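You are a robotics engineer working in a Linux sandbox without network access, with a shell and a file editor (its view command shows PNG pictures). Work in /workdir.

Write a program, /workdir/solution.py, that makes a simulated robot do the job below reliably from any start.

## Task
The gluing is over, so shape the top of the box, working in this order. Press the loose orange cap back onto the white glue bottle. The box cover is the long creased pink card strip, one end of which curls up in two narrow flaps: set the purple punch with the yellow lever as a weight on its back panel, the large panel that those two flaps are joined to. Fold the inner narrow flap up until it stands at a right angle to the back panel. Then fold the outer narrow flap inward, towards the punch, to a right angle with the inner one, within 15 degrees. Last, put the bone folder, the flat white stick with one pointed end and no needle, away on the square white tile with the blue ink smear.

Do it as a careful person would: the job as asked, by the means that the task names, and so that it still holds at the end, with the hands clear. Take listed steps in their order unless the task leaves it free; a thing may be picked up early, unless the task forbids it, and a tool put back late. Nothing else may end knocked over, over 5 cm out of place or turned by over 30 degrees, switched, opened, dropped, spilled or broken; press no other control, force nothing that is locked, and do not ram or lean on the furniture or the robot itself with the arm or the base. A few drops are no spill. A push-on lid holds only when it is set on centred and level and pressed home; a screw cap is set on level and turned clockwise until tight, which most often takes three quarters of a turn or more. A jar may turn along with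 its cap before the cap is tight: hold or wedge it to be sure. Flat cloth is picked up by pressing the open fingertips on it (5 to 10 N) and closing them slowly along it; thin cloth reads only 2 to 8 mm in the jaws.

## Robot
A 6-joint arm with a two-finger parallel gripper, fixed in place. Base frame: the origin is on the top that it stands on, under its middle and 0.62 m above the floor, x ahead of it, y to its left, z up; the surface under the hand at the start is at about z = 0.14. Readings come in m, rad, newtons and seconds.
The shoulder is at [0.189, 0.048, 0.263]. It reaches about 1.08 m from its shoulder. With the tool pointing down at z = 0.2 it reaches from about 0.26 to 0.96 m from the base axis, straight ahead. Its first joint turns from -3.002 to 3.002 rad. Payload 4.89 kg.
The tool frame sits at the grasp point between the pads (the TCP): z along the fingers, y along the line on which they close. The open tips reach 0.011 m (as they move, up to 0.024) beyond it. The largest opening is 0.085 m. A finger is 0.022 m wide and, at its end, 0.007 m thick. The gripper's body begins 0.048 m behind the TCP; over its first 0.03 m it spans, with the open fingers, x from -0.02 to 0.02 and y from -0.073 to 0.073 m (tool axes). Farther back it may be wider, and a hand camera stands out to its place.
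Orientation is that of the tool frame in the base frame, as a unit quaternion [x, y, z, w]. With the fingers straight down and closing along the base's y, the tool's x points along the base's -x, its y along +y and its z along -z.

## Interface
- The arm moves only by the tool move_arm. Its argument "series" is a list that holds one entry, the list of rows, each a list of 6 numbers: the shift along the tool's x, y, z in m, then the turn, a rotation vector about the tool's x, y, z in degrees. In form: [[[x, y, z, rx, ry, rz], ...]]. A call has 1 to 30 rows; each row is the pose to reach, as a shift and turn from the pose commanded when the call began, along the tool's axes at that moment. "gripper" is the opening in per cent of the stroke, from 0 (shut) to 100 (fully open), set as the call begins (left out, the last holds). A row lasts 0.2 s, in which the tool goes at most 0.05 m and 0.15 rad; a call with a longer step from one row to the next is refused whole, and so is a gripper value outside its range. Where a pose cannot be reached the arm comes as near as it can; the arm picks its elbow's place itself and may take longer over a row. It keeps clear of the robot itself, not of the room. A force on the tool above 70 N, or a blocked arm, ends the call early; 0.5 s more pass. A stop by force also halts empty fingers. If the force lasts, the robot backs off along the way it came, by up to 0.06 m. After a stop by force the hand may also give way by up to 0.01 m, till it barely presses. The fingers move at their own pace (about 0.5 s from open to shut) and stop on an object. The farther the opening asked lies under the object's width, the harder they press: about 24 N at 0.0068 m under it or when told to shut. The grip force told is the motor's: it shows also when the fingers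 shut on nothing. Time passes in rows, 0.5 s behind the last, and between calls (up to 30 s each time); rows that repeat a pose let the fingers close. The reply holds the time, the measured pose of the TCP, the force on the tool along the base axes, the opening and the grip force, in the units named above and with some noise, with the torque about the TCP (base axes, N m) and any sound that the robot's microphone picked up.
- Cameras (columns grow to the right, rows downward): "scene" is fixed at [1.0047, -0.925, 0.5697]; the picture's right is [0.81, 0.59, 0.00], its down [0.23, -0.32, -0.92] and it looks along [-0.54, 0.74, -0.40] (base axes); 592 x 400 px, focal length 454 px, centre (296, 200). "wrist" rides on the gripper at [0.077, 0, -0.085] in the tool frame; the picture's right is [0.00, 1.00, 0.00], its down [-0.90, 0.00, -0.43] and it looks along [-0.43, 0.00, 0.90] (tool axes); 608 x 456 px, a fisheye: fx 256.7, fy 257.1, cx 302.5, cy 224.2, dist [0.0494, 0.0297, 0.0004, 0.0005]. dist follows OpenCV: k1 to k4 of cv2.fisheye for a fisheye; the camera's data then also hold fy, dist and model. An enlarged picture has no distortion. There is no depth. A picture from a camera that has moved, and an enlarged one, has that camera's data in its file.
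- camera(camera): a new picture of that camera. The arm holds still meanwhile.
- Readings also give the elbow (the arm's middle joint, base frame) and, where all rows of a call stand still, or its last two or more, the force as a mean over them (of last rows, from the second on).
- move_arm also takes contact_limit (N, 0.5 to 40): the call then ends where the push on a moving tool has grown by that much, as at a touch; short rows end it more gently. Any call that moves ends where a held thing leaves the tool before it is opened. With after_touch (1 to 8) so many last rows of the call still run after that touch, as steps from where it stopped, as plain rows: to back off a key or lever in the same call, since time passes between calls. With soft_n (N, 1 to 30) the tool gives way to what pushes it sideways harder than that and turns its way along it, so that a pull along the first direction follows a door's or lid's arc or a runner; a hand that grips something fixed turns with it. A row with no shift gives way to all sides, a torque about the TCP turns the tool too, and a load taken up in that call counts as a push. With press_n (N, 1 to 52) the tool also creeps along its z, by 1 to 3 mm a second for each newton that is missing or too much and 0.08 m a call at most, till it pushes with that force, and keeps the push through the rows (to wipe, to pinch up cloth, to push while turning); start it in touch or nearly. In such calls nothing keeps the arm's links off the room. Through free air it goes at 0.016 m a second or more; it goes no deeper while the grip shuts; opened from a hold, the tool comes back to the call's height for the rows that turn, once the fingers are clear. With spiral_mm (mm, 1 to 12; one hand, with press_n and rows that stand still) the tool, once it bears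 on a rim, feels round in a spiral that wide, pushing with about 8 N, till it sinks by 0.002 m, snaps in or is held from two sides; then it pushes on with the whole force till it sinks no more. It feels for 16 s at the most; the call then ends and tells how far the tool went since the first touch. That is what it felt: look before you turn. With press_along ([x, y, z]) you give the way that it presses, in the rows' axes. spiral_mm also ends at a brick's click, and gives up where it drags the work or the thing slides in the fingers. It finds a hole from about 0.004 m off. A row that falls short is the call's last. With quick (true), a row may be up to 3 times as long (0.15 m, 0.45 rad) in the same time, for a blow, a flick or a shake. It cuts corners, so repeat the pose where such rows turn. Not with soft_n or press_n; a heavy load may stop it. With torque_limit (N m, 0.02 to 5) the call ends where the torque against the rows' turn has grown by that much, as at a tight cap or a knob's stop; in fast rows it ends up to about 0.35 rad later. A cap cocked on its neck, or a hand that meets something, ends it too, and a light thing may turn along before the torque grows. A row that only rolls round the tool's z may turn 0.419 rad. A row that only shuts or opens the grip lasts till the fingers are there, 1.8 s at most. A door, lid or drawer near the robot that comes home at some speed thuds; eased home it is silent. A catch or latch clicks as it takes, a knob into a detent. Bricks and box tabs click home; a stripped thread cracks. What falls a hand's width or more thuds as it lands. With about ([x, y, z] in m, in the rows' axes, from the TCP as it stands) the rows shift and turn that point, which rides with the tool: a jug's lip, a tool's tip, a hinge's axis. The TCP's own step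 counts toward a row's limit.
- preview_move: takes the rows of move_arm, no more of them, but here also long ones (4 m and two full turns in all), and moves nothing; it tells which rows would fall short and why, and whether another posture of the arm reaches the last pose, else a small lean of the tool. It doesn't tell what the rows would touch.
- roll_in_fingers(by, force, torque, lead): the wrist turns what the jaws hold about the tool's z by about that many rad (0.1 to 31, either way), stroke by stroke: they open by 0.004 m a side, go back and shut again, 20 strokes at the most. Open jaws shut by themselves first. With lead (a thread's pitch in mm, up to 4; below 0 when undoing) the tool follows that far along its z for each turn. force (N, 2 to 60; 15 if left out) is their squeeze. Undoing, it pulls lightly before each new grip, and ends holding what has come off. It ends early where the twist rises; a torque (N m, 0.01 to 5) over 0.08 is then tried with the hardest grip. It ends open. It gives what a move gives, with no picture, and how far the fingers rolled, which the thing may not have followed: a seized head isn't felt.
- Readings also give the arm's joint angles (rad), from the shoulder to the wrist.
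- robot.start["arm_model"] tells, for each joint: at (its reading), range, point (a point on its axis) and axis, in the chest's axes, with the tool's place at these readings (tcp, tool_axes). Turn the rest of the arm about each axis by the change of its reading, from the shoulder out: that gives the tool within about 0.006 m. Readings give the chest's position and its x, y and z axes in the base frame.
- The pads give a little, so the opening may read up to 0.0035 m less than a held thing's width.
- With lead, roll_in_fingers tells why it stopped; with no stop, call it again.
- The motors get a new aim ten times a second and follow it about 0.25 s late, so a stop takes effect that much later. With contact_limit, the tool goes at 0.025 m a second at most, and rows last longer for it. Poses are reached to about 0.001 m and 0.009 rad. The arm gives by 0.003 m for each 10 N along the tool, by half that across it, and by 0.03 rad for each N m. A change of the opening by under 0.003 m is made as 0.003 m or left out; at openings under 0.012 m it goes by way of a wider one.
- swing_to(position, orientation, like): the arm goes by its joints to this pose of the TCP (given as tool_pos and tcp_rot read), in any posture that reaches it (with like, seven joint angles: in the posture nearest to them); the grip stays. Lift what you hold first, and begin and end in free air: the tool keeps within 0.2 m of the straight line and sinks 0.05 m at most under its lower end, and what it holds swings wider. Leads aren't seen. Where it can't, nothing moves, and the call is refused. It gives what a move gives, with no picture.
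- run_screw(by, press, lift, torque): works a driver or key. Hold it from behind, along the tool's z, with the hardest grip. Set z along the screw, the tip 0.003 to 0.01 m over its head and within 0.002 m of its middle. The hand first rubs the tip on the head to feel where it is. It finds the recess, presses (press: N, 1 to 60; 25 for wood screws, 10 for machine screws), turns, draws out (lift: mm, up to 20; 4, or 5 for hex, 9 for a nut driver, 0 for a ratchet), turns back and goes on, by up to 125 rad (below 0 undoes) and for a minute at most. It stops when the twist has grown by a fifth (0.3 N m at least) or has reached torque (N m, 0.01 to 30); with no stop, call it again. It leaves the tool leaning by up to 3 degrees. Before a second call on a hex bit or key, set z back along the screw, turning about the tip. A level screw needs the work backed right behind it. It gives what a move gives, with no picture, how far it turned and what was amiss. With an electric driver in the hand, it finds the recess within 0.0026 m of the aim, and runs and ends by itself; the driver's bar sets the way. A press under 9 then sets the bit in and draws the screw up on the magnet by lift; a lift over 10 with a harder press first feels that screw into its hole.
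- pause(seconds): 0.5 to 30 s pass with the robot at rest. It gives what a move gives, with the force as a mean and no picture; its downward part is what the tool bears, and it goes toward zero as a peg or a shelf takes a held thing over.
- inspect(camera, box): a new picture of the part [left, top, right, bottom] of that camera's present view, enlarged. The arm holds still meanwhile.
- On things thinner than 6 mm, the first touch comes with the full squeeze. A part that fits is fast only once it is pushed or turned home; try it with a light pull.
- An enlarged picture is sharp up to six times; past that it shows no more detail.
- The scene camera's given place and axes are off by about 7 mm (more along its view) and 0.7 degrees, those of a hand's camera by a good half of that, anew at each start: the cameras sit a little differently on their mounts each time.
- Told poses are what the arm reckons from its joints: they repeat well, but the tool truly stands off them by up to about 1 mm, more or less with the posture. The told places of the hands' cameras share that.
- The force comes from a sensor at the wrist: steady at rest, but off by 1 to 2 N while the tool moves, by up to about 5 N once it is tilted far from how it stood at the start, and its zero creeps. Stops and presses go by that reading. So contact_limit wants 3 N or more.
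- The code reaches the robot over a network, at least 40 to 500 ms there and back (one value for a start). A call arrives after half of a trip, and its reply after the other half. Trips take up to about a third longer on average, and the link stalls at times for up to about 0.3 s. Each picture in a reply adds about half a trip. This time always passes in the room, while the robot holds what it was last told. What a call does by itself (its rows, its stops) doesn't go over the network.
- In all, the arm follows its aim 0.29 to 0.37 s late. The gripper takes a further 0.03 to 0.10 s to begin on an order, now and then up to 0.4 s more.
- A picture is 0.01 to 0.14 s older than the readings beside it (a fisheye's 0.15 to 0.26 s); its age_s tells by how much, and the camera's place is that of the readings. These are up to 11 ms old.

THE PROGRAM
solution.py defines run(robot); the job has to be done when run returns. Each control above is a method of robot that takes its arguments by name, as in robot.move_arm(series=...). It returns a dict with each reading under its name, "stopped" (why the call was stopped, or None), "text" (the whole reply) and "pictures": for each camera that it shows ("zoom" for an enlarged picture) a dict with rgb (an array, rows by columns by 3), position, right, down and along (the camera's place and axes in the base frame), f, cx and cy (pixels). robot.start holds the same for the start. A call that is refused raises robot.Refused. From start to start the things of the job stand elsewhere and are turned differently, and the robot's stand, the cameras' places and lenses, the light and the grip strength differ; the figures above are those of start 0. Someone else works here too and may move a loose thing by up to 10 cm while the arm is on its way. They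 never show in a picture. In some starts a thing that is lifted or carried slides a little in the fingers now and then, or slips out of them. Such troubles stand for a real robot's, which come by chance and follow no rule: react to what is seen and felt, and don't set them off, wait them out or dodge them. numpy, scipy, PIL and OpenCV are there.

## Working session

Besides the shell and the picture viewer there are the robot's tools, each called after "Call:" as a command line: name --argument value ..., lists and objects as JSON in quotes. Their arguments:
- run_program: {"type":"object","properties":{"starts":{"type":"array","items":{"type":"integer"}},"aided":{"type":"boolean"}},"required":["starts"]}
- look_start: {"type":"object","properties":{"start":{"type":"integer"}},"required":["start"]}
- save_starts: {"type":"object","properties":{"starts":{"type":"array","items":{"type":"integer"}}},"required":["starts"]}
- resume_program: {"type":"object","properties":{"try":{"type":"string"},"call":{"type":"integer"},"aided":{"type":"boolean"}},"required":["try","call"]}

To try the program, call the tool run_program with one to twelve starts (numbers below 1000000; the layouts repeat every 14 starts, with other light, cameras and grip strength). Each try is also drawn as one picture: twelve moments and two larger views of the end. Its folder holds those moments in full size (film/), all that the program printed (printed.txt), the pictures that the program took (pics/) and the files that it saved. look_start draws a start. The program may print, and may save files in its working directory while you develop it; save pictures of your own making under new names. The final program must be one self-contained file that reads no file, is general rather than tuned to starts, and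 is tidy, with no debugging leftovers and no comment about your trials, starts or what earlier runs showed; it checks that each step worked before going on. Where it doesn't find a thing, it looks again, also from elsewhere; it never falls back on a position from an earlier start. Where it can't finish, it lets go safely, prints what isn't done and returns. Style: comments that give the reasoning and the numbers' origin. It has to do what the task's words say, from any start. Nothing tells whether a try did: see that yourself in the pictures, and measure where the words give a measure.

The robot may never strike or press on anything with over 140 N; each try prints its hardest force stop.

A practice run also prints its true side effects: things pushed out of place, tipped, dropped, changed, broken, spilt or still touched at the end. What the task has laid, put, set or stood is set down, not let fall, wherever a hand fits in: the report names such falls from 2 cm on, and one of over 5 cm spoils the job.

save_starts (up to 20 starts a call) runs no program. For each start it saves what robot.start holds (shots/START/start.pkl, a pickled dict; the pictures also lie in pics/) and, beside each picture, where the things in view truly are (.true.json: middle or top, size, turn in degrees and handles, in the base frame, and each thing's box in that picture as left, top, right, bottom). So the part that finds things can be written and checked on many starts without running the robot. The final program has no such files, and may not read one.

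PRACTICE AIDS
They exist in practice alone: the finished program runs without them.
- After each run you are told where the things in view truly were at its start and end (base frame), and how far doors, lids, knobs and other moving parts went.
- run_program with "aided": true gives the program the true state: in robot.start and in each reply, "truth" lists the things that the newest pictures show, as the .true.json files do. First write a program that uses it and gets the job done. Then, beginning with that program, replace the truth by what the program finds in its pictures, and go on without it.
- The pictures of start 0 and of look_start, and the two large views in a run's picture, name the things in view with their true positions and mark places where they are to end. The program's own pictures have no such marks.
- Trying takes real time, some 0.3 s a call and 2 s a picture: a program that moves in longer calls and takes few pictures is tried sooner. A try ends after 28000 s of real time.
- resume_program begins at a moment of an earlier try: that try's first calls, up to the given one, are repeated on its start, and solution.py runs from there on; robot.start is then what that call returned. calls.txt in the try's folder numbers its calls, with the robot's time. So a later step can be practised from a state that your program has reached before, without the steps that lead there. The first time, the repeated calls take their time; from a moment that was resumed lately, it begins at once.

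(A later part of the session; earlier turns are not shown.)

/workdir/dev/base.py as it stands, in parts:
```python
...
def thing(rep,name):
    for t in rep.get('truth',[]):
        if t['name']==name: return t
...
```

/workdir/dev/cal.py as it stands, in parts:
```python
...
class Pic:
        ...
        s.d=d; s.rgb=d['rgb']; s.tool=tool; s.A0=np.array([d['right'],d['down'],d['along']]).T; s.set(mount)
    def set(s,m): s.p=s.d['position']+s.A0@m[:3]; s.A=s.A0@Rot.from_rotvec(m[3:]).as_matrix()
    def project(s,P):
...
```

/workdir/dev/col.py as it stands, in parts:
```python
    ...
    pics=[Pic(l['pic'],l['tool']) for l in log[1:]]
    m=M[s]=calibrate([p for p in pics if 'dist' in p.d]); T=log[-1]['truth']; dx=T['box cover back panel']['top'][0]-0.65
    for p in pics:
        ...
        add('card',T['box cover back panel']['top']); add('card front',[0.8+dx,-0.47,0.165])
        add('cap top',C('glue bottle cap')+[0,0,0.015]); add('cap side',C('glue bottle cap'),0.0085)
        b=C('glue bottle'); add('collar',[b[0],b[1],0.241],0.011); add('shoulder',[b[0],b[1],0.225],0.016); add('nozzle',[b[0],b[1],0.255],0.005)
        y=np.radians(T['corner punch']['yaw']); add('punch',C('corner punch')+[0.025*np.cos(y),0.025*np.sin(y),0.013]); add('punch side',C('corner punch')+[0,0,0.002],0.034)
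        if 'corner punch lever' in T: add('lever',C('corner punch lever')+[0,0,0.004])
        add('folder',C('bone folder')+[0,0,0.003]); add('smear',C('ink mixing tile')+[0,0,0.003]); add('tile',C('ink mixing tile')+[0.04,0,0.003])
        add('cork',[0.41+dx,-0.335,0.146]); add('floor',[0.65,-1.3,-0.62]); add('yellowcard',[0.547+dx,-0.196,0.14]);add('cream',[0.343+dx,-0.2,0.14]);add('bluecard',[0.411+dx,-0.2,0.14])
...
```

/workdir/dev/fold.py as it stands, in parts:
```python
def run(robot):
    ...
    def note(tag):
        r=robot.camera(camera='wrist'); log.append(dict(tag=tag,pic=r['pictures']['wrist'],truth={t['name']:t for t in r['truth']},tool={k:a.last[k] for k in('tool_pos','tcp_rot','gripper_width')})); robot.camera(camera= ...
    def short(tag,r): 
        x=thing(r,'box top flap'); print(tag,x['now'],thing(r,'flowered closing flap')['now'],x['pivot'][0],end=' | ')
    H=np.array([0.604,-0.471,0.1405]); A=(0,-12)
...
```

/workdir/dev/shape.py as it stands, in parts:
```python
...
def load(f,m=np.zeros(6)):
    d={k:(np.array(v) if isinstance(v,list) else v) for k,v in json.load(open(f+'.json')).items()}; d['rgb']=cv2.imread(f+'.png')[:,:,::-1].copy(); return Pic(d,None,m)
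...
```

```bash
cd /workdir; mkdir -p src; cat > src/0_head.py <<'E'
"""Cap the glue, weight the box cover, fold its two flaps, put the bone folder away.

Everything is located with the wrist camera.  Its mount is first calibrated on the table's own
texture; then the known shape of each thing is fitted to the colour outlines in the pictures.
Each step looks again just before it acts, checks its result, and is repeated if need be.

Units are metres, newtons and degrees; places are in the base frame.
"""
import itertools
from dataclasses import dataclass, field, replace

import cv2
import numpy as np
from scipy import ndimage
from scipy.optimize import least_squares
from scipy.spatial.transform import Rotation

X, Y, Z = np.eye(3)


class Setback(Exception):
    """An attempt went wrong in a way that a fresh look and another attempt may mend."""


def unit(v):
    return v / np.linalg.norm(v, axis=-1, keepdims=True)


def turn(axis, degrees):
    return Rotation.from_rotvec(np.radians(degrees) * axis).as_matrix()


def heading(v):
    return float(np.degrees(np.arctan2(v[1], v[0])))


def wrap(degrees):
    return (degrees + 180) % 360 - 180


E
cat > src/1_shapes.py <<'E'
# ------------------------------------------------------------------------------------------------
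# Shapes.  Sizes were measured in rectified close-up pictures.  A thing's origin is the middle of
# its underside; its parts are convex and listed from the bottom up, so later ones hide earlier.
# ------------------------------------------------------------------------------------------------
CAP_HEIGHT, CAP_WIDTH = 0.030, 0.017
BOTTLE_HEIGHT = 0.132                  # to the nozzle's tip
CAP_SEAT = 0.107                       # rim of the pressed-on cap above the bottle's foot
PUNCH_LENGTH, PUNCH_WIDTH = 0.064, 0.069
FOLDER_WIDTH, FOLDER_HEIGHT = 0.020, 0.007
TILE_SIDE, TILE_HEIGHT = 0.108, 0.007
CARD_WIDTH, PANEL = 0.080, 0.092       # the back panel and the front panel are equally long
INNER_FLAP, OUTER_FLAP = 0.035, 0.025  # the strip between the two panels is like the inner flap
CARD_MIDDLE = 0.0005                   # half the card's thickness


def lathe(*rings):
    """Corners of a round body from its (radius, height) rings."""
    angles = np.linspace(0, 2 * np.pi, 24, endpoint=False)
    return np.array([(r * np.cos(a), r * np.sin(a), z) for r, z in rings for a in angles])


def slab(length, width, radius, z):
    """Corners of a level rectangle with rounded corners."""
    return np.array([(sx * (length / 2 - radius + radius * np.cos(a)),
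                      sy * (width / 2 - radius + radius * np.sin(a)), z)
                     for sx in (-1, 1) for sy in (-1, 1) for a in np.linspace(0, np.pi / 2, 5)])


def flap_direction(angle):
    """Which way a flap points, in the card's axes, when it is raised by `angle` from flat."""
    return np.array([-np.cos(np.radians(angle)), 0, np.sin(np.radians(angle))])


def card_parts(inner, outer, bottom, front):
    """The strip runs along x, flaps at -x.  Each crease's angle is taken from its neighbour."""
    def panel(start, direction, *rungs):
        return 'pink', np.array([start + along * direction + side * half * Y
                                 for along, half in rungs for side in (-1, 1)])

    half = CARD_WIDTH / 2
    near, far = (np.array([s * PANEL / 2, 0, CARD_MIDDLE]) for s in (-1, 1))
    up, on = flap_direction(inner), flap_direction(180 - bottom)
    return [panel(near, X, (0, half), (PANEL, half)),
            panel(far, on, (0, half), (INNER_FLAP, half)),
            panel(far + INNER_FLAP * on, flap_direction(180 - bottom - front),
                  (0, half), (PANEL, half)),
            panel(near, up, (0, half), (INNER_FLAP, half)),
            panel(near + INNER_FLAP * up, flap_direction(inner + outer), (0, half),
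                  (OUTER_FLAP - 0.007, half), (OUTER_FLAP - 0.002, half - 0.002),
                  (OUTER_FLAP, half - 0.007))]


RIGID_PARTS = {
    'cap': [('orange', lathe((CAP_WIDTH / 2, 0), (CAP_WIDTH / 2, CAP_HEIGHT)))],
    'bottle': [('label', lathe((0.0165, 0.001), (0.0175, 0.004), (0.0175, 0.082), (0.011, 0.094))),
               ('orange', lathe((0.011, 0.094), (0.011, 0.106))),
               ('white', lathe((0.0062, 0.106), (0.0045, 0.120), (0.001, BOTTLE_HEIGHT)))],
    # The lever rises towards +x.  The punch's dark sole shows no colour and is left out.
    'punch': [('purple', np.vstack([slab(PUNCH_LENGTH - 2 * inset, PUNCH_WIDTH - 2 * inset,
                                         0.017 - inset, z)
                                    for inset, z in ((0, 0.009), (0, 0.022), (0.0025, 0.028),
                                                     (0.008, 0.0305))])),
              ('yellow', np.vstack([slab(0.032, 0.029, 0.008, z) @ turn(Y, -17).T + (0.028, 0, 0.035)
                                    for z in (-0.002, 0.002)]))],
    # The pointed end is at +x.
    'folder': [('white', np.array([(x, side * (half - inset), z)
                                   for x, half in ((-0.085, 0.0095), (0.04, 0.0102), (0.06, 0.009),
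                                                   (0.075, 0.0055), (0.089, 0.001))
                                   for side in (-1, 1)
                                   for inset, z in ((0, 0.002), (0.001, FOLDER_HEIGHT - 0.001))]))],
    'tile': [('inked', np.vstack([slab(TILE_SIDE, TILE_SIDE, 0.002, z)
                                  for z in (0.002, TILE_HEIGHT)]))],
}


@dataclass(frozen=True)
class Thing:
    name: str
    place: np.ndarray
    axes: np.ndarray                    # columns: its own x, y and z
    # The card's creases: inner flap, outer flap, and the two at the far end.  The default, a
    # loosely curled strip, is only where a fit begins.
    creases: np.ndarray = field(default_factory=lambda: np.array([25.0, 55.0, 5.0, 10.0]))

    @property
    def yaw(self):
        return heading(self.axes[:, 0])

    @property
    def tilt(self):
        return float(np.degrees(np.arccos(np.clip(self.axes[2, 2], -1, 1))))

    def world(self, points):
        return np.asarray(points) @ self.axes.T + self.place

    def local(self, points):
        return (np.asarray(points) - self.place) @ self.axes

    def parts(self):
        own = card_parts(*self.creases) if self.name == 'card' else RIGID_PARTS[self.name]
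        return [(colour, self.world(corners)) for colour, corners in own]

    def changed(self, step):
        """The thing after a step as made by `freedom`."""
        spin = Rotation.from_rotvec(step[3:6], degrees=True).as_matrix()
        return Thing(self.name, self.place + step[:3], spin @ self.axes, self.creases + step[6:])


def freedom(shifts=(), turns=(), creases=(0, 0, 0, 0)):
    """The ways in which a fit may change a thing, a row each, scaled to the change expected."""
    rows = [np.r_[s, np.zeros(7)] for s in shifts] + [np.r_[0, 0, 0, t, 0, 0, 0, 0] for t in turns]
    return np.array(rows + [np.r_[np.zeros(6), c] for c in np.diag(creases) if c.any()])


def fill_edges(corners, spacing):
    """Points on the lines between all corners of a convex part, about `spacing` apart."""
    lines = [np.linspace(a, b, int(np.linalg.norm(b - a) / spacing) + 2)
             for a, b in itertools.combinations(corners, 2)]
    points = np.vstack(lines)
    return points[np.unique(np.round(points / spacing), axis=0, return_index=True)[1]]


FULL_OPENING = 0.085
FINGER_HALF = 0.011                    # half a finger's width


def tip_reach(opening):
    """How far the tips stand beyond the TCP: they swing on 57 mm links, from 11 to 24 mm."""
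    return 0.024 - 0.057 + np.sqrt(0.057 ** 2 - (opening / 2 - 0.0063) ** 2)


def hand_parts(opening):
    """Convex parts of the hand in the tool frame: those that its camera sees, and the rest."""
    def prism(x_range, outline):
        return np.array([(x, y, z) for x in x_range for y, z in outline])

    def block(x_range, half, z_range):
        return prism(x_range, itertools.product((-half, half), z_range))

    gap, tip = opening / 2, tip_reach(opening)
    seen = [block((-0.02, 0.02), 0.03, (-0.05, -0.08))]
    for s in (-1, 1):
        seen.append(prism((-FINGER_HALF, FINGER_HALF),
                          [(s * gap, tip), (s * (gap + 0.007), tip), (s * (gap + 0.013), tip - 0.007),
                           (s * (gap + 0.013), tip - 0.04), (s * gap, tip - 0.04)]))
        seen.append(prism((-0.018, 0.018),
                          [(s * gap, tip - 0.04), (s * (gap + 0.031), tip - 0.042),
                           (s * (0.062 + 0.25 * gap), -0.06 - 0.4 * gap),
                           (s * (0.058 + 0.25 * gap), -0.072 - 0.5 * gap), (s * 0.005, -0.09)]))
    unseen = [lathe((0.04, -0.1), (0.04, -0.16))[::2],             # motor housing
              block((-0.056, -0.033), 0.018, (-0.08, -0.122)),     # plug box
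              block((0.04, 0.1), 0.02, (-0.083, -0.12))]           # camera and bracket
    return seen, unseen


E
cat > src/2_vision.py <<'E'
# ------------------------------------------------------------------------------------------------
# Seeing
# ------------------------------------------------------------------------------------------------
def colour_masks(rgb):
    """Which pixels show which colour.  The limits lie midway between the things' colours and the
    dark brown table (hue 12, saturation 0.3, value 0.2), with room for casts and shade."""
    hue, sat, val = cv2.split(cv2.cvtColor(
        cv2.GaussianBlur(rgb.astype(np.float32) / 255, (0, 0), 0.6), cv2.COLOR_RGB2HSV))
    hue, chroma = (hue + 60) % 360 - 60, sat * val
    # Being nearly as bright as the brightest pixel nearby parts white things from glare round them.
    bright = val > np.maximum(0.33, 0.58 * ndimage.maximum_filter(val, 11))
    masks = {'orange': (hue > 18) & (hue < 39) & (sat > 0.36) & (chroma > 0.12),
             'yellow': (hue > 36) & (hue < 62) & (sat > 0.35) & (chroma > 0.16),
             'pink': (hue > -10) & (hue < 17) & (sat > 0.3) & (chroma > 0.15),
             'purple': ((hue > 243) | (hue < -35)) & (sat > 0.13) & (val > 0.25),
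             'blue': (hue > 212) & (hue < 243) & (sat > 0.12) & (val > 0.25),
             'white': (sat < 0.25) & bright}
    masks['label'] = masks['white'] | masks['orange'] | (bright & (hue > 18) & (hue < 60))
    masks['inked'] = masks['white'] | masks['blue']
    # Print, highlights and the flowered patch are holes in a face, not outlines.
    for colour in ('pink', 'purple', 'yellow', 'label', 'inked'):
        masks[colour] = ndimage.binary_fill_holes(masks[colour])
    masks['bare'] = (chroma < 0.13) & (val < 0.42)
    return masks


def sample(image, pixels, outside=0.0):
    """The image's values at fractional (column, row) places."""
    return ndimage.map_coordinates(image, [pixels[..., 1], pixels[..., 0]], output=float, order=1,
                                   cval=outside)


class Picture:
    """A picture of the wrist camera, with the hand as it stood and the camera's mount error."""

    def __init__(self, data, hand, opening, mount):
        self.data, self.rgb = data, data['rgb']
        self.hand, self.opening = hand, opening
        self.told_axes = np.column_stack([data['right'], data['down'], data['along']])
        self.masks = colour_masks(self.rgb)
        self.distances = {}
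        self.set_mount(mount)

    def set_mount(self, mount):
        self.eye = self.data['position'] + self.told_axes @ mount[:3]
        self.axes = self.told_axes @ Rotation.from_rotvec(mount[3:]).as_matrix()
        rows, columns = np.indices(self.rgb.shape[:2])
        # The lens goes dark at 1.2 focal lengths from the middle.
        lit = np.hypot(columns - self.data['cx'], rows - self.data['cy']) < 1.13 * self.data['f']
        fingers = [self.hand.world(corners) for corners in hand_parts(self.opening)[0]]
        self.clear = ndimage.binary_erosion(lit, iterations=2) & ~self.cover(fingers, grow=3)

    def project(self, points):
        x, y, z = np.moveaxis((points - self.eye) @ self.axes, -1, 0)
        radius = np.hypot(x, y) + 1e-12
        angle = np.minimum(np.arctan2(radius, z), 1.5)
        scale = angle * np.polyval([*self.data['dist'][::-1], 1], angle ** 2) / radius
        return np.stack([self.data['cx'] + self.data['f'] * scale * x,
                         self.data['cy'] + self.data['fy'] * scale * y], axis=-1)

    def outline(self, corners):
        """Weights that blend a convex part's corners into points about 3 px apart on its outline."""
        rays = corners - self.eye
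        ahead = unit(rays.mean(axis=0))
        across = np.linalg.svd(ahead[None])[2][1:].T
        flat = rays @ across / np.maximum(rays @ ahead, 1e-3)[:, None]
        ring = cv2.convexHull(flat.astype(np.float32), returnPoints=False).ravel()
        ring = np.append(ring, ring[0])
        length = np.r_[0, np.cumsum(np.linalg.norm(np.diff(unit(rays[ring]), axis=0), axis=1))]
        count = max(20, int(length[-1] * self.data['f'] / 3))
        at = np.interp(np.linspace(0, length[-1], count, endpoint=False), length, np.arange(len(ring)))
        edge, weights = at.astype(int), np.zeros((count, len(corners)))
        weights[np.arange(count), ring[edge]] += 1 - at % 1
        weights[np.arange(count), ring[edge + 1]] += at % 1
        return weights

    def cover(self, parts, grow=0):
        """The pixels that these convex parts cover, grown by so many pixels."""
        mask = np.zeros(self.rgb.shape[:2], np.uint8)
        for corners in parts:
            pixels = self.project(self.outline(corners) @ corners)
            cv2.fillPoly(mask, [np.round(pixels).astype(np.int32)], 1)
        return cv2.dilate(mask, np.ones((2 * grow + 1,) * 2, np.uint8)) > 0

    def distance(self, colour):
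        """Each pixel's distance from the colour's outline: below zero inside the colour."""
        if colour not in self.distances:
            inside = self.masks[colour].astype(np.uint8)
            depth, gap = (cv2.distanceTransform(m, cv2.DIST_L2, cv2.DIST_MASK_PRECISE)
                          for m in (inside, 1 - inside))
            self.distances[colour] = np.where(inside, 0.5 - depth, np.minimum(gap, 200) - 0.5)
        return self.distances[colour]


class Plan:
    """A grid over the half of the robot's reach in which the table stands."""
    LOW, HIGH = np.array([0.2, -0.85]), np.array([1.15, 0.25])

    def __init__(self, cell):
        self.cell = cell
        axes = [np.arange(low, high, cell) for low, high in zip(self.LOW, self.HIGH)]
        self.xy = np.stack(np.meshgrid(*axes), axis=-1)
        self.shape = self.xy.shape[:2]

    def points(self, z):
        return np.dstack([self.xy, np.full(self.shape, z)])

    def cells(self, points):
        return (points[..., :2] - self.LOW) / self.cell

    def warp(self, picture, z, *images):
        """Images of a picture laid onto the level plane at z, and where that picture sees it."""
        points = self.points(z)
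        pixels = picture.project(points).astype(np.float32)
        seen, *laid = (cv2.remap(image.astype(np.float32), pixels, None, cv2.INTER_LINEAR)
                       for image in (picture.clear, *images))
        # Beyond 63 degrees from the vertical, things smear too much.
        steep = np.linalg.norm(points - picture.eye, axis=-1) < 2.2 * (picture.eye[2] - z)
        return (seen > 0.99) & steep, *laid

    def share(self, pictures, colour, z):
        """For each cell at height z, the share of the pictures seeing it that show the colour."""
        views = [self.warp(picture, z, picture.masks[colour]) for picture in pictures]
        count = sum(seen.astype(np.float32) for seen, _ in views)
        return sum(seen * mask for seen, mask in views) / np.maximum(count, 1)


def calibrate(pictures, table):
    """The camera's mount error (shift and turn in its own axes).

    The told mount is several millimetres off, too much for the nozzle and the flaps.  The true
    one makes the rays through the same speck of texture meet, from whichever side it is seen.
    """
    plan, sift, features = Plan(0.001), cv2.SIFT_create(contrastThreshold=0.02), []
    for picture in pictures:
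        seen, grey = plan.warp(picture, table, cv2.cvtColor(picture.rgb, cv2.COLOR_RGB2GRAY))
        inner = cv2.erode(seen.astype(np.uint8), np.ones((21, 21), np.uint8))
        keys = [key for key in sift.detect(grey.astype(np.uint8), inner) if key.size < 14]
        keys, looks = sift.compute(grey.astype(np.uint8), keys)
        if len(keys) > 1:
            spots = np.array([[*(plan.LOW + plan.cell * np.array(key.pt)), table] for key in keys])
            features.append((picture, spots, unit(spots - picture.eye) @ picture.axes, looks))
    pairs = []
    for (one, spots1, rays1, looks1), (two, spots2, rays2, looks2) in \
            itertools.combinations(features, 2):
        near = np.linalg.norm(spots1[:, None] - spots2, axis=-1) < 0.04
        for match in cv2.BFMatcher().knnMatch(looks1, looks2, 2, near.astype(np.uint8)):
            if len(match) == 2 and match[0].distance < min(220, 0.7 * match[1].distance):
                pairs.append([(one.data['position'], one.told_axes, rays1[match[0].queryIdx]),
                              (two.data['position'], two.told_axes, rays2[match[0].trainIdx])])
    if len(pairs) < 60:
        raise Setback('too little texture to calibrate the wrist camera')
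    eyes, axes, rays = (np.array([[view[k] for view in pair] for pair in pairs]) for k in range(3))

    def misses(mount):
        eye = eyes + axes @ mount[:3]
        ray = np.einsum('nvij,nvj->nvi', axes, rays @ Rotation.from_rotvec(mount[3:]).as_matrix().T)
        gaps = np.sum((eye[:, 1] - eye[:, 0]) * unit(np.cross(ray[:, 0], ray[:, 1])), axis=1)
        # Scales: 0.5 mm of noise in a match; the stated mount errors of 4 mm and 0.4 degrees.
        return np.r_[gaps / 0.0005, mount[:3] / 0.004, mount[3:] / 0.007]

    mount = np.zeros(6)
    for tolerance in (5, 1):
        mount = least_squares(misses, mount, loss='cauchy', f_scale=tolerance, x_scale=0.005).x
    return mount


@dataclass
class Sighting:
    thing: Thing
    score: float        # 0 to 1: how well colours and outline agree with the shape
    in_view: float      # the share of its outline that the best picture shows


def visible_outline(picture, parts, clear):
    """For each part, the weights of its outline points that the picture should show, and the
    share of the thing's whole outline that these make up."""
    covers = [picture.cover([corners]) for _, corners in parts] if len(parts) > 1 else []
    shown, total = [], 0
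    for index, (colour, corners) in enumerate(parts):
        weights = picture.outline(corners)
        pixels = picture.project(weights @ corners)
        beyond = pixels + 2 * unit(pixels - pixels.mean(axis=0))
        free = np.ones(len(pixels), bool)
        for other, cover in enumerate(covers):
            if other > index or (other < index and parts[other][0] == colour):
                free &= sample(cover, beyond) < 0.5
        total += free.sum()
        shown.append(weights[free & (sample(clear, pixels) > 0.99)])
    return shown, sum(map(len, shown)) / max(total, 1)


def fit(thing, pictures, ways, covers=(), tolerances=(12, 8, 5, 3, 2, 1.5, 1, 1, 1)):
    """Change the thing in the given ways until its outline lies on the colour edges.

    Gauss-Newton steps, with a tolerance (px) for stray points that narrows as the fit closes in.
    Outline behind the things in `covers` is ignored.  One more unknown, the swell, takes up how
    much blur fattens the masks.
    """
    hidden = [corners for cover in covers for _, corners in cover.parts()]
    clear = [picture.clear & ~picture.cover(hidden, grow=4) for picture in pictures]
    amounts, swell = np.zeros(len(ways)), 0.0

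    def residuals(variants):
        """Outline errors of several variants of the thing, for the first variant's points."""
        errors, fills, views = [np.zeros((len(variants), 0))], [], []
        for picture, free in zip(pictures, clear):
            shown, share = visible_outline(picture, variants[0], free)
            views.append(share)
            for index, weights in enumerate(shown):
                colour, corners = variants[0][index]
                if len(weights):
                    points = weights @ np.array([parts[index][1] for parts in variants])
                    errors.append(sample(picture.distance(colour), picture.project(points)))
                    inward = picture.project(0.75 * points[0] + 0.25 * corners.mean(axis=0))
                    fills.append(sample(picture.masks[colour], inward)[sample(free, inward) > 0.5])
        return np.hstack(errors), np.concatenate(fills + [[0.0]]).mean(), max(views)

    for tolerance in tolerances:
        nudges = np.vstack([np.zeros(len(ways)), 0.02 * np.eye(len(ways))])
        errors = residuals([thing.changed((amounts + n) @ ways).parts() for n in nudges])[0]
        slopes = np.column_stack([(errors[1:] - errors[0]).T / 0.02, np.ones(errors.shape[1])])
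        # Neighbouring points err alike, so each counts a fifth against the prior.
        weights = 0.2 / (1 + ((errors[0] + swell) / tolerance) ** 2) ** 2
        prior = np.r_[np.ones(len(ways)), 25 * tolerance ** 2]
        step = np.linalg.solve(slopes.T * weights @ slopes + np.diag(prior),
                               -slopes.T @ (weights * (errors[0] + swell))
                               - prior * np.r_[amounts, swell])
        amounts, swell = amounts + step[:-1], float(np.clip(swell + step[-1], -1, 1))
    fitted = thing.changed(amounts @ ways)
    errors, filled, in_view = residuals([fitted.parts()])
    on_edge = np.sum(np.abs(errors + swell) < 1.8) / max(errors.size, 30)
    return Sighting(fitted, on_edge * filled, in_view)


# What a search looks for: the part, the height at which it shows best, and the turns after which
# its footprint looks about the same.
SEARCH = {'cap': (0, 0.015, (0,)), 'bottle': (1, 0.100, (0,)), 'tile': (0, 0.007, (0,)),
          'punch': (0, 0.022, (0, 90, 180, 270)), 'card': (0, 0.005, (0, 180)),
          'folder': (0, 0.004, (0, 180))}


def guesses(name, pictures, table, count=4):
    """Rough poses: where the thing's footprint best matches its colour, seen from above."""
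    index, height, alike = SEARCH[name]
    plan, parts = Plan(0.003), Thing(name, np.zeros(3), np.eye(3)).parts()
    colour = parts[index][0]
    footprint = np.vstack([corners for c, corners in parts if c == colour])
    share = plan.share(pictures, colour, table + height)
    reach = int(np.abs(footprint[:, :2]).max() * 1.3 / plan.cell) + 6
    yaws = [0] if name in ('cap', 'bottle') else range(0, 180, 6)
    scores = []
    for yaw in yaws:
        inside = np.zeros((2 * reach + 1,) * 2, np.uint8)
        corners = np.round((footprint @ turn(Z, yaw).T)[:, :2] / plan.cell + reach)
        cv2.fillConvexPoly(inside, cv2.convexHull(corners.astype(np.int32)), 1)
        rim = cv2.dilate(inside, np.ones((9, 9), np.uint8)) - cv2.dilate(inside, np.ones((3, 3)))
        scores.append(cv2.filter2D(share, -1, inside / inside.sum() - 0.7 * rim / rim.sum(),
                                   borderType=cv2.BORDER_CONSTANT))
    best, best_yaw = np.max(scores, axis=0), np.argmax(scores, axis=0)
    if name == 'tile':      # the blue smear tells it from other white squares
        best *= cv2.blur(plan.share(pictures, 'blue', table + height), (11, 11)) > 0.2
    for _ in range(count):
        cell = np.unravel_index(best.argmax(), best.shape)
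        if best[cell] < 0.2:
            return
        for extra in alike:
            yield Thing(name, np.r_[plan.xy[cell], table], turn(Z, yaws[best_yaw[cell]] + extra))
        best[np.linalg.norm(plan.xy - plan.xy[cell], axis=-1) < 0.02] = 0


def on_table(name, creases=(0, 0, 0, 0)):
    """The freedom of a thing that stands on the table."""
    return freedom([0.02 * X, 0.02 * Y], [] if name in ('cap', 'bottle') else [15 * Z], creases)


E
cat > dev/common.py <<'E'
import pickle, time, glob, sys, json
src=''.join(open(f).read() for f in sorted(glob.glob('/workdir/src/*.py')))
exec(compile(src,'all.py','exec'))
open('/workdir/all.py','w').write(src)
@dataclass
class _H:
    place: np.ndarray; axes: np.ndarray
    def world(s,p): return p@s.axes.T+s.place
def mkpic(l,m):
    t=l['tool']; return Picture(l['pic'],_H(np.array(t['tool_pos']),Rotation.from_quat(t['tcp_rot']).as_matrix()),t['gripper_width'],m)
NAMES={'cap':('glue bottle cap',0,0.015),'bottle':('glue bottle',0,0.066),'punch':('corner punch',90,0.0152),'card':('box cover back panel',-90,0.001),'folder':('bone folder',0,0.0035),'tile':('ink mixing tile',0,0.0037)}
def true_thing(T,n):
    k,dy,dz=NAMES[n]; t=T.get(k)
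    if t is None: return None
    th=Thing(n,np.array(t.get('centre',t.get('top')))-[0,0,dz],turn(Z,t['yaw']+dy))
    if n=='card': th=replace(th,creases=np.array([T.get(k,{}).get('now',d) for k,d in(('box top flap',np.nan),('flowered closing flap',np.nan),('box bottom flap',5.4),('box front flap',12))]))
    return th
def err(th,tr):
    if tr is None: return 'no truth'
    sym={'cap':1e-9,'bottle':1e-9,'tile':90}.get(th.name,360)
    s='%5.1f %5.1f %5.1f y%5.1f'%(*(th.place-tr.place)*1e3,(th.yaw-tr.yaw+sym/2)%sym-sym/2)
    return s+(' cr '+str(np.round(th.creases-tr.creases,1)) if th.name=='card' else '')
def draw(p,things,k=2,crop=None):
    im=cv2.resize(p.rgb[:,:,::-1],None,fx=k,fy=k,interpolation=cv2.INTER_CUBIC).copy(); allu=[]
    for th in things:
        parts=th.parts(); sh,_=visible_outline(p,parts,p.clear)
        for w,(c,co) in zip(sh,parts):
            cs=cv2.findContours(cv2.resize(p.masks[c].astype('uint8'),None,fx=k,fy=k,interpolation=0),1,1)[0]; cv2.drawContours(im,cs,-1,(255,120,0),1)
        for w,(c,co) in zip(sh,parts):
            allu.append((p.project(co)+.5)*k)
            for u in p.project(w@co): cv2.circle(im,tuple(int(v) for v in (u+.5)*k),1,(0,255,0),-1)
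    if crop:
        u=np.vstack(allu); c=(u.min(0)+u.max(0))/2; im=cv2.getRectSubPix(im,(crop,crop),tuple(map(float,c)))
    return im
E
cat > dev/t1.py <<'E'
exec(open('dev/common.py').read())
M={}
for s in range(12):
    log=pickle.load(open(f'runs/006_start{s}/log.pkl','rb')); T=log[-1]['truth']; t0=time.time()
    pics=[mkpic(l,np.zeros(6)) for l in log if l['tag']=='survey']
    m=M[s]=calibrate(pics,0.14); [p.set_mount(m) for p in pics]; print(s,np.round(m[:3]*1e3,1),'%.1fs'%(time.time()-t0))
    for n in ['bottle','cap','punch','card','folder','tile']:
        t0=time.time(); r=sorted([fit(g,pics,on_table(n,(20,20,8,8) if n=='card' else (0,0,0,0))) for g in guesses(n,pics,0.14)],key=lambda x:-x.score)
        print('  %-7s'%n,err(r[0].thing,true_thing(T,n)),np.round([x.score for x in r[:4]],2),'%.1fs'%(time.time()-t0))
    if s>=int(sys.argv[1]): break
pickle.dump(M,open('dev/mounts6.pkl','wb'))
E
python3 dev/t1.py 11
```

```text
0 [2.9 1.3 6.1] 3.8s
  bottle  -149.0 -414.8   0.0 y  0.0 [0.1  0.07 0.06 0.05] 0.7s
  cap      -0.5  -0.9   0.0 y  0.0 [0.97 0.55 0.05 0.04] 0.2s
  punch     0.3  -0.5   0.2 y  2.2 [0.87 0.87 0.86 0.27] 1.5s
  card     -0.4   0.0   0.0 y  0.1 cr [ 1.9 -2.1  0.1 -0.6] [0.93 0.92 0.71 0.7 ] 1.7s
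  folder    1.8  -1.0   0.5 y -0.0 [0.97 0.85 0.84 0.81] 0.4s
  tile     -1.1  -0.9  -0.3 y  0.3 [1.   1.   0.79 0.29] 0.5s
1 [ 2.  -1.2 -7.3] 3.5s
  bottle  -309.9 -372.6   0.0 y -0.0 [0.1  0.08 0.07 0.05] 0.4s
  cap      -0.5  -1.3   0.0 y  0.0 [0.99 0.53 0.19 0.14] 0.2s
  punch     0.2  -0.3   0.2 y  1.4 [0.89 0.89 0.88 0.76] 2.0s
  card     -1.2  -0.1   0.0 y -0.1 cr [ 2.1 -3.5  1.2 -1.8] [0.92 0.9  0.77 0.71] 1.6s
  folder    0.4  -1.8   0.5 y  0.4 [0.99 0.99 0.98 0.88] 0.4s
  tile     -0.4   0.4  -0.3 y  0.5 [1.   0.74 0.74 0.73] 0.4s
2 [ 3.2 -2.4 -2.5] 2.9s
  bottle  -337.3 -273.0   0.0 y -0.0 [0.08 0.07 0.06 0.05] 0.5s
  cap       0.6  -1.0   0.0 y  0.0 [0.85 0.48 0.43 0.2 ] 0.1s
  punch     1.2  -0.4   0.2 y  0.1 [0.9  0.9  0.88 0.3 ] 1.3s
  card      0.5   1.4   0.0 y -0.2 cr [ 0.9 26.3  1.1 -1.7] [0.94 0.84 0.73 0.62] 1.6s
  folder    0.9   0.7   0.5 y  0.4 [0.89 0.8  0.79 0.78] 0.4s
  tile      1.2   0.3  -0.3 y  0.1 [1.   0.81 0.8  0.23] 0.4s
3 [ 4.2  0.2 -9.4] 3.5s
  bottle  174.6 -403.9   0.0 y  0.0 [0.07 0.06 0.05 0.04] 0.5s
  cap      -0.4  -1.0   0.0 y  0.0 [0.66 0.48 0.43 0.05] 0.1s
  punch    -0.4  -0.3   0.2 y  0.7 [0.9  0.9  0.9  0.27] 1.4s
  card     -0.6   0.3   0.0 y -0.1 cr [ 3.5 -4.6  0.5 -1.3] [0.96 0.96 0.74 0.67] 1.6s
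  folder   -2.4   3.2   0.5 y -0.3 [0.99 0.98 0.91 0.88] 0.4s
  tile     -0.4  -0.1  -0.3 y  0.7 [1.   0.75 0.74 0.74] 0.4s
4 [-3.3  4.3 -8.4] 3.3s
  bottle  -32.2 -523.0   0.0 y  0.0 [0.06 0.06 0.06 0.02] 0.5s
  cap       0.7  -1.7   0.0 y  0.0 [0.97 0.46 0.4  0.13] 0.1s
  punch     0.7  -1.2   0.2 y -0.5 [0.81 0.81 0.8  0.26] 1.3s
  card      1.0   0.1   0.0 y -0.2 cr [ 2.1 25.7  0.8 -2.3] [0.94 0.82 0.76 0.75] 1.6s
  folder    3.1   3.7   0.5 y  0.1 [0.83 0.76 0.69 0.65] 0.4s
  tile      1.1  -0.6  -0.3 y  0.3 [1.   0.66 0.66 0.66] 0.4s
5 [ 2.  -0.2  5.5] 5.0s
  bottle  203.4 -488.7   0.0 y -0.0 [0.09 0.05 0.05 0.03] 0.7s
  cap      -0.8  -1.4   0.0 y  0.0 [0.98 0.54 0.49 0.08] 0.2s
  punch    -0.5  -1.3   0.2 y  1.0 [0.82 0.82 0.82 0.58] 2.4s
  card     -1.2  -0.4   0.0 y  0.0 cr [ 4.2 -4.1  1.5 -2.4] [0.93 0.93 0.68 0.68] 1.8s
  folder   -3.6   0.9   0.5 y  0.2 [0.98 0.91 0.86 0.84] 0.4s
  tile     -0.7  -1.6  -0.3 y  0.5 [1.   1.   1.   0.71] 0.5s
6 [ 0.7  2.6 -1.5] 3.3s
  bottle  -202.8 -287.5   0.0 y -0.0 [0.1  0.07 0.05 0.04] 0.5s
  cap      -0.9  -1.9   0.0 y  0.0 [0.94 0.54 0.23 0.11] 0.1s
  punch    -0.9  -1.5   0.2 y  0.2 [0.91 0.91 0.88 0.75] 1.3s
  card     -1.7  -0.5   0.0 y  0.0 cr [ 3.5 -3.1  1.  -1.7] [0.92 0.92 0.71 0.65] 1.8s
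  folder   -2.0  -2.0   0.5 y  0.8 [0.97 0.94 0.9  0.89] 0.4s
  tile     -1.2  -0.8  -0.3 y -0.1 [1.   1.   1.   0.83] 0.5s
7 [-0.4  0.8 -5.3] 3.4s
  bottle  -198.5 -537.1   0.0 y -0.0 [0.08 0.05 0.04 0.04] 0.5s
  cap       0.3  -1.7   0.0 y  0.0 [0.85 0.46 0.44 0.11] 0.1s
  punch     0.1  -0.2   0.2 y -0.4 [0.84 0.82 0.81 0.25] 1.3s
  card     -0.2   0.6   0.0 y -0.1 cr [ 4.1 -5.9  1.  -1. ] [0.96 0.96 0.67 0.61] 1.6s
  folder    4.0   0.7   0.5 y  0.4 [0.93 0.89 0.82 0.81] 0.4s
  tile      0.5  -0.2  -0.3 y  0.6 [0.94 0.71 0.71 0.71] 0.4s
8 [-1.2 -0.  -0.3] 3.8s
  bottle  -189.1 -222.8   0.0 y  0.0 [0.1  0.08 0.07 0.07] 0.5s
  cap      -1.3  -2.2   0.0 y  0.0 [0.93 0.58 0.18 0.07] 0.2s
  punch    -0.6  -1.3   0.2 y  0.9 [0.85 0.85 0.69 0.51] 1.6s
  card      0.1  -0.6   0.0 y -0.2 cr [ 3.6 -8.1  4.5 -7.9] [0.86 0.86 0.57 0.54] 1.7s
  folder   -3.0  -3.1   0.5 y  0.4 [0.92 0.86 0.81 0.8 ] 0.4s
  tile     -0.7  -1.5  -0.3 y  0.3 [1.   1.   0.73 0.73] 0.5s
9 [0.4 1.7 0.4] 3.6s
  bottle  -104.5 -382.2   0.0 y  0.0 [0.11 0.11 0.03 0.03] 0.6s
  cap      -1.9  -2.4   0.0 y  0.0 [0.87 0.44 0.16 0.11] 0.1s
  punch    -0.1  -0.8   0.2 y -0.4 [0.86 0.85 0.83 0.26] 1.4s
  card     -2.2   0.5   0.0 y -0.2 cr [ 1.7 -2.8  5.3 -6.2] [0.74 0.73 0.47 0.47] 1.7s
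  folder   -3.8   1.2   0.5 y  0.3 [1.   0.89 0.89 0.87] 0.5s
  tile     -1.1  -0.5  -0.3 y -0.1 [1.   1.   0.73 0.73] 0.6s
10 [-1.1  2.2 -6. ] 5.7s
  bottle  138.4 -432.5   0.0 y -0.0 [0.14 0.13 0.1  0.08] 0.5s
  cap      -1.6  -1.4   0.0 y  0.0 [0.98 0.52 0.25 0.16] 0.1s
  punch    -1.0  -1.1   0.2 y -1.4 [0.85 0.85 0.85 0.28] 1.4s
  card     -1.4  -0.6   0.0 y -0.1 cr [ 0.5 -1.8  0.7 -2. ] [0.93 0.93 0.56 0.46] 1.7s
  folder   -2.1  -3.2   0.5 y  0.5 [0.9  0.82 0.8  0.78] 0.4s
  tile     -1.0  -1.2  -0.3 y -0.4 [1.   0.73 0.73 0.73] 0.5s
11 [-1.2 -1.6  1.4] 3.7s
  bottle  -144.4 -458.7   0.0 y -0.0 [0.12 0.09 0.02 0.01] 0.5s
  cap      -0.8  -2.5   0.0 y  0.0 [0.91 0.5  0.18 0.16] 0.1s
  punch     0.1  -0.8   0.2 y  0.9 [0.79 0.79 0.79 0.23] 1.4s
  card      0.5  -0.9   0.0 y -0.1 cr [ 2.8 -8.1  3.7 -6. ] [0.92 0.92 0.74 0.64] 1.6s
  folder   -3.4  -3.0   0.5 y -0.2 [0.87 0.8  0.79 0.79] 0.4s
  tile     -0.5  -0.9  -0.3 y  0.5 [1.   1.   0.72 0.72] 0.6s
```

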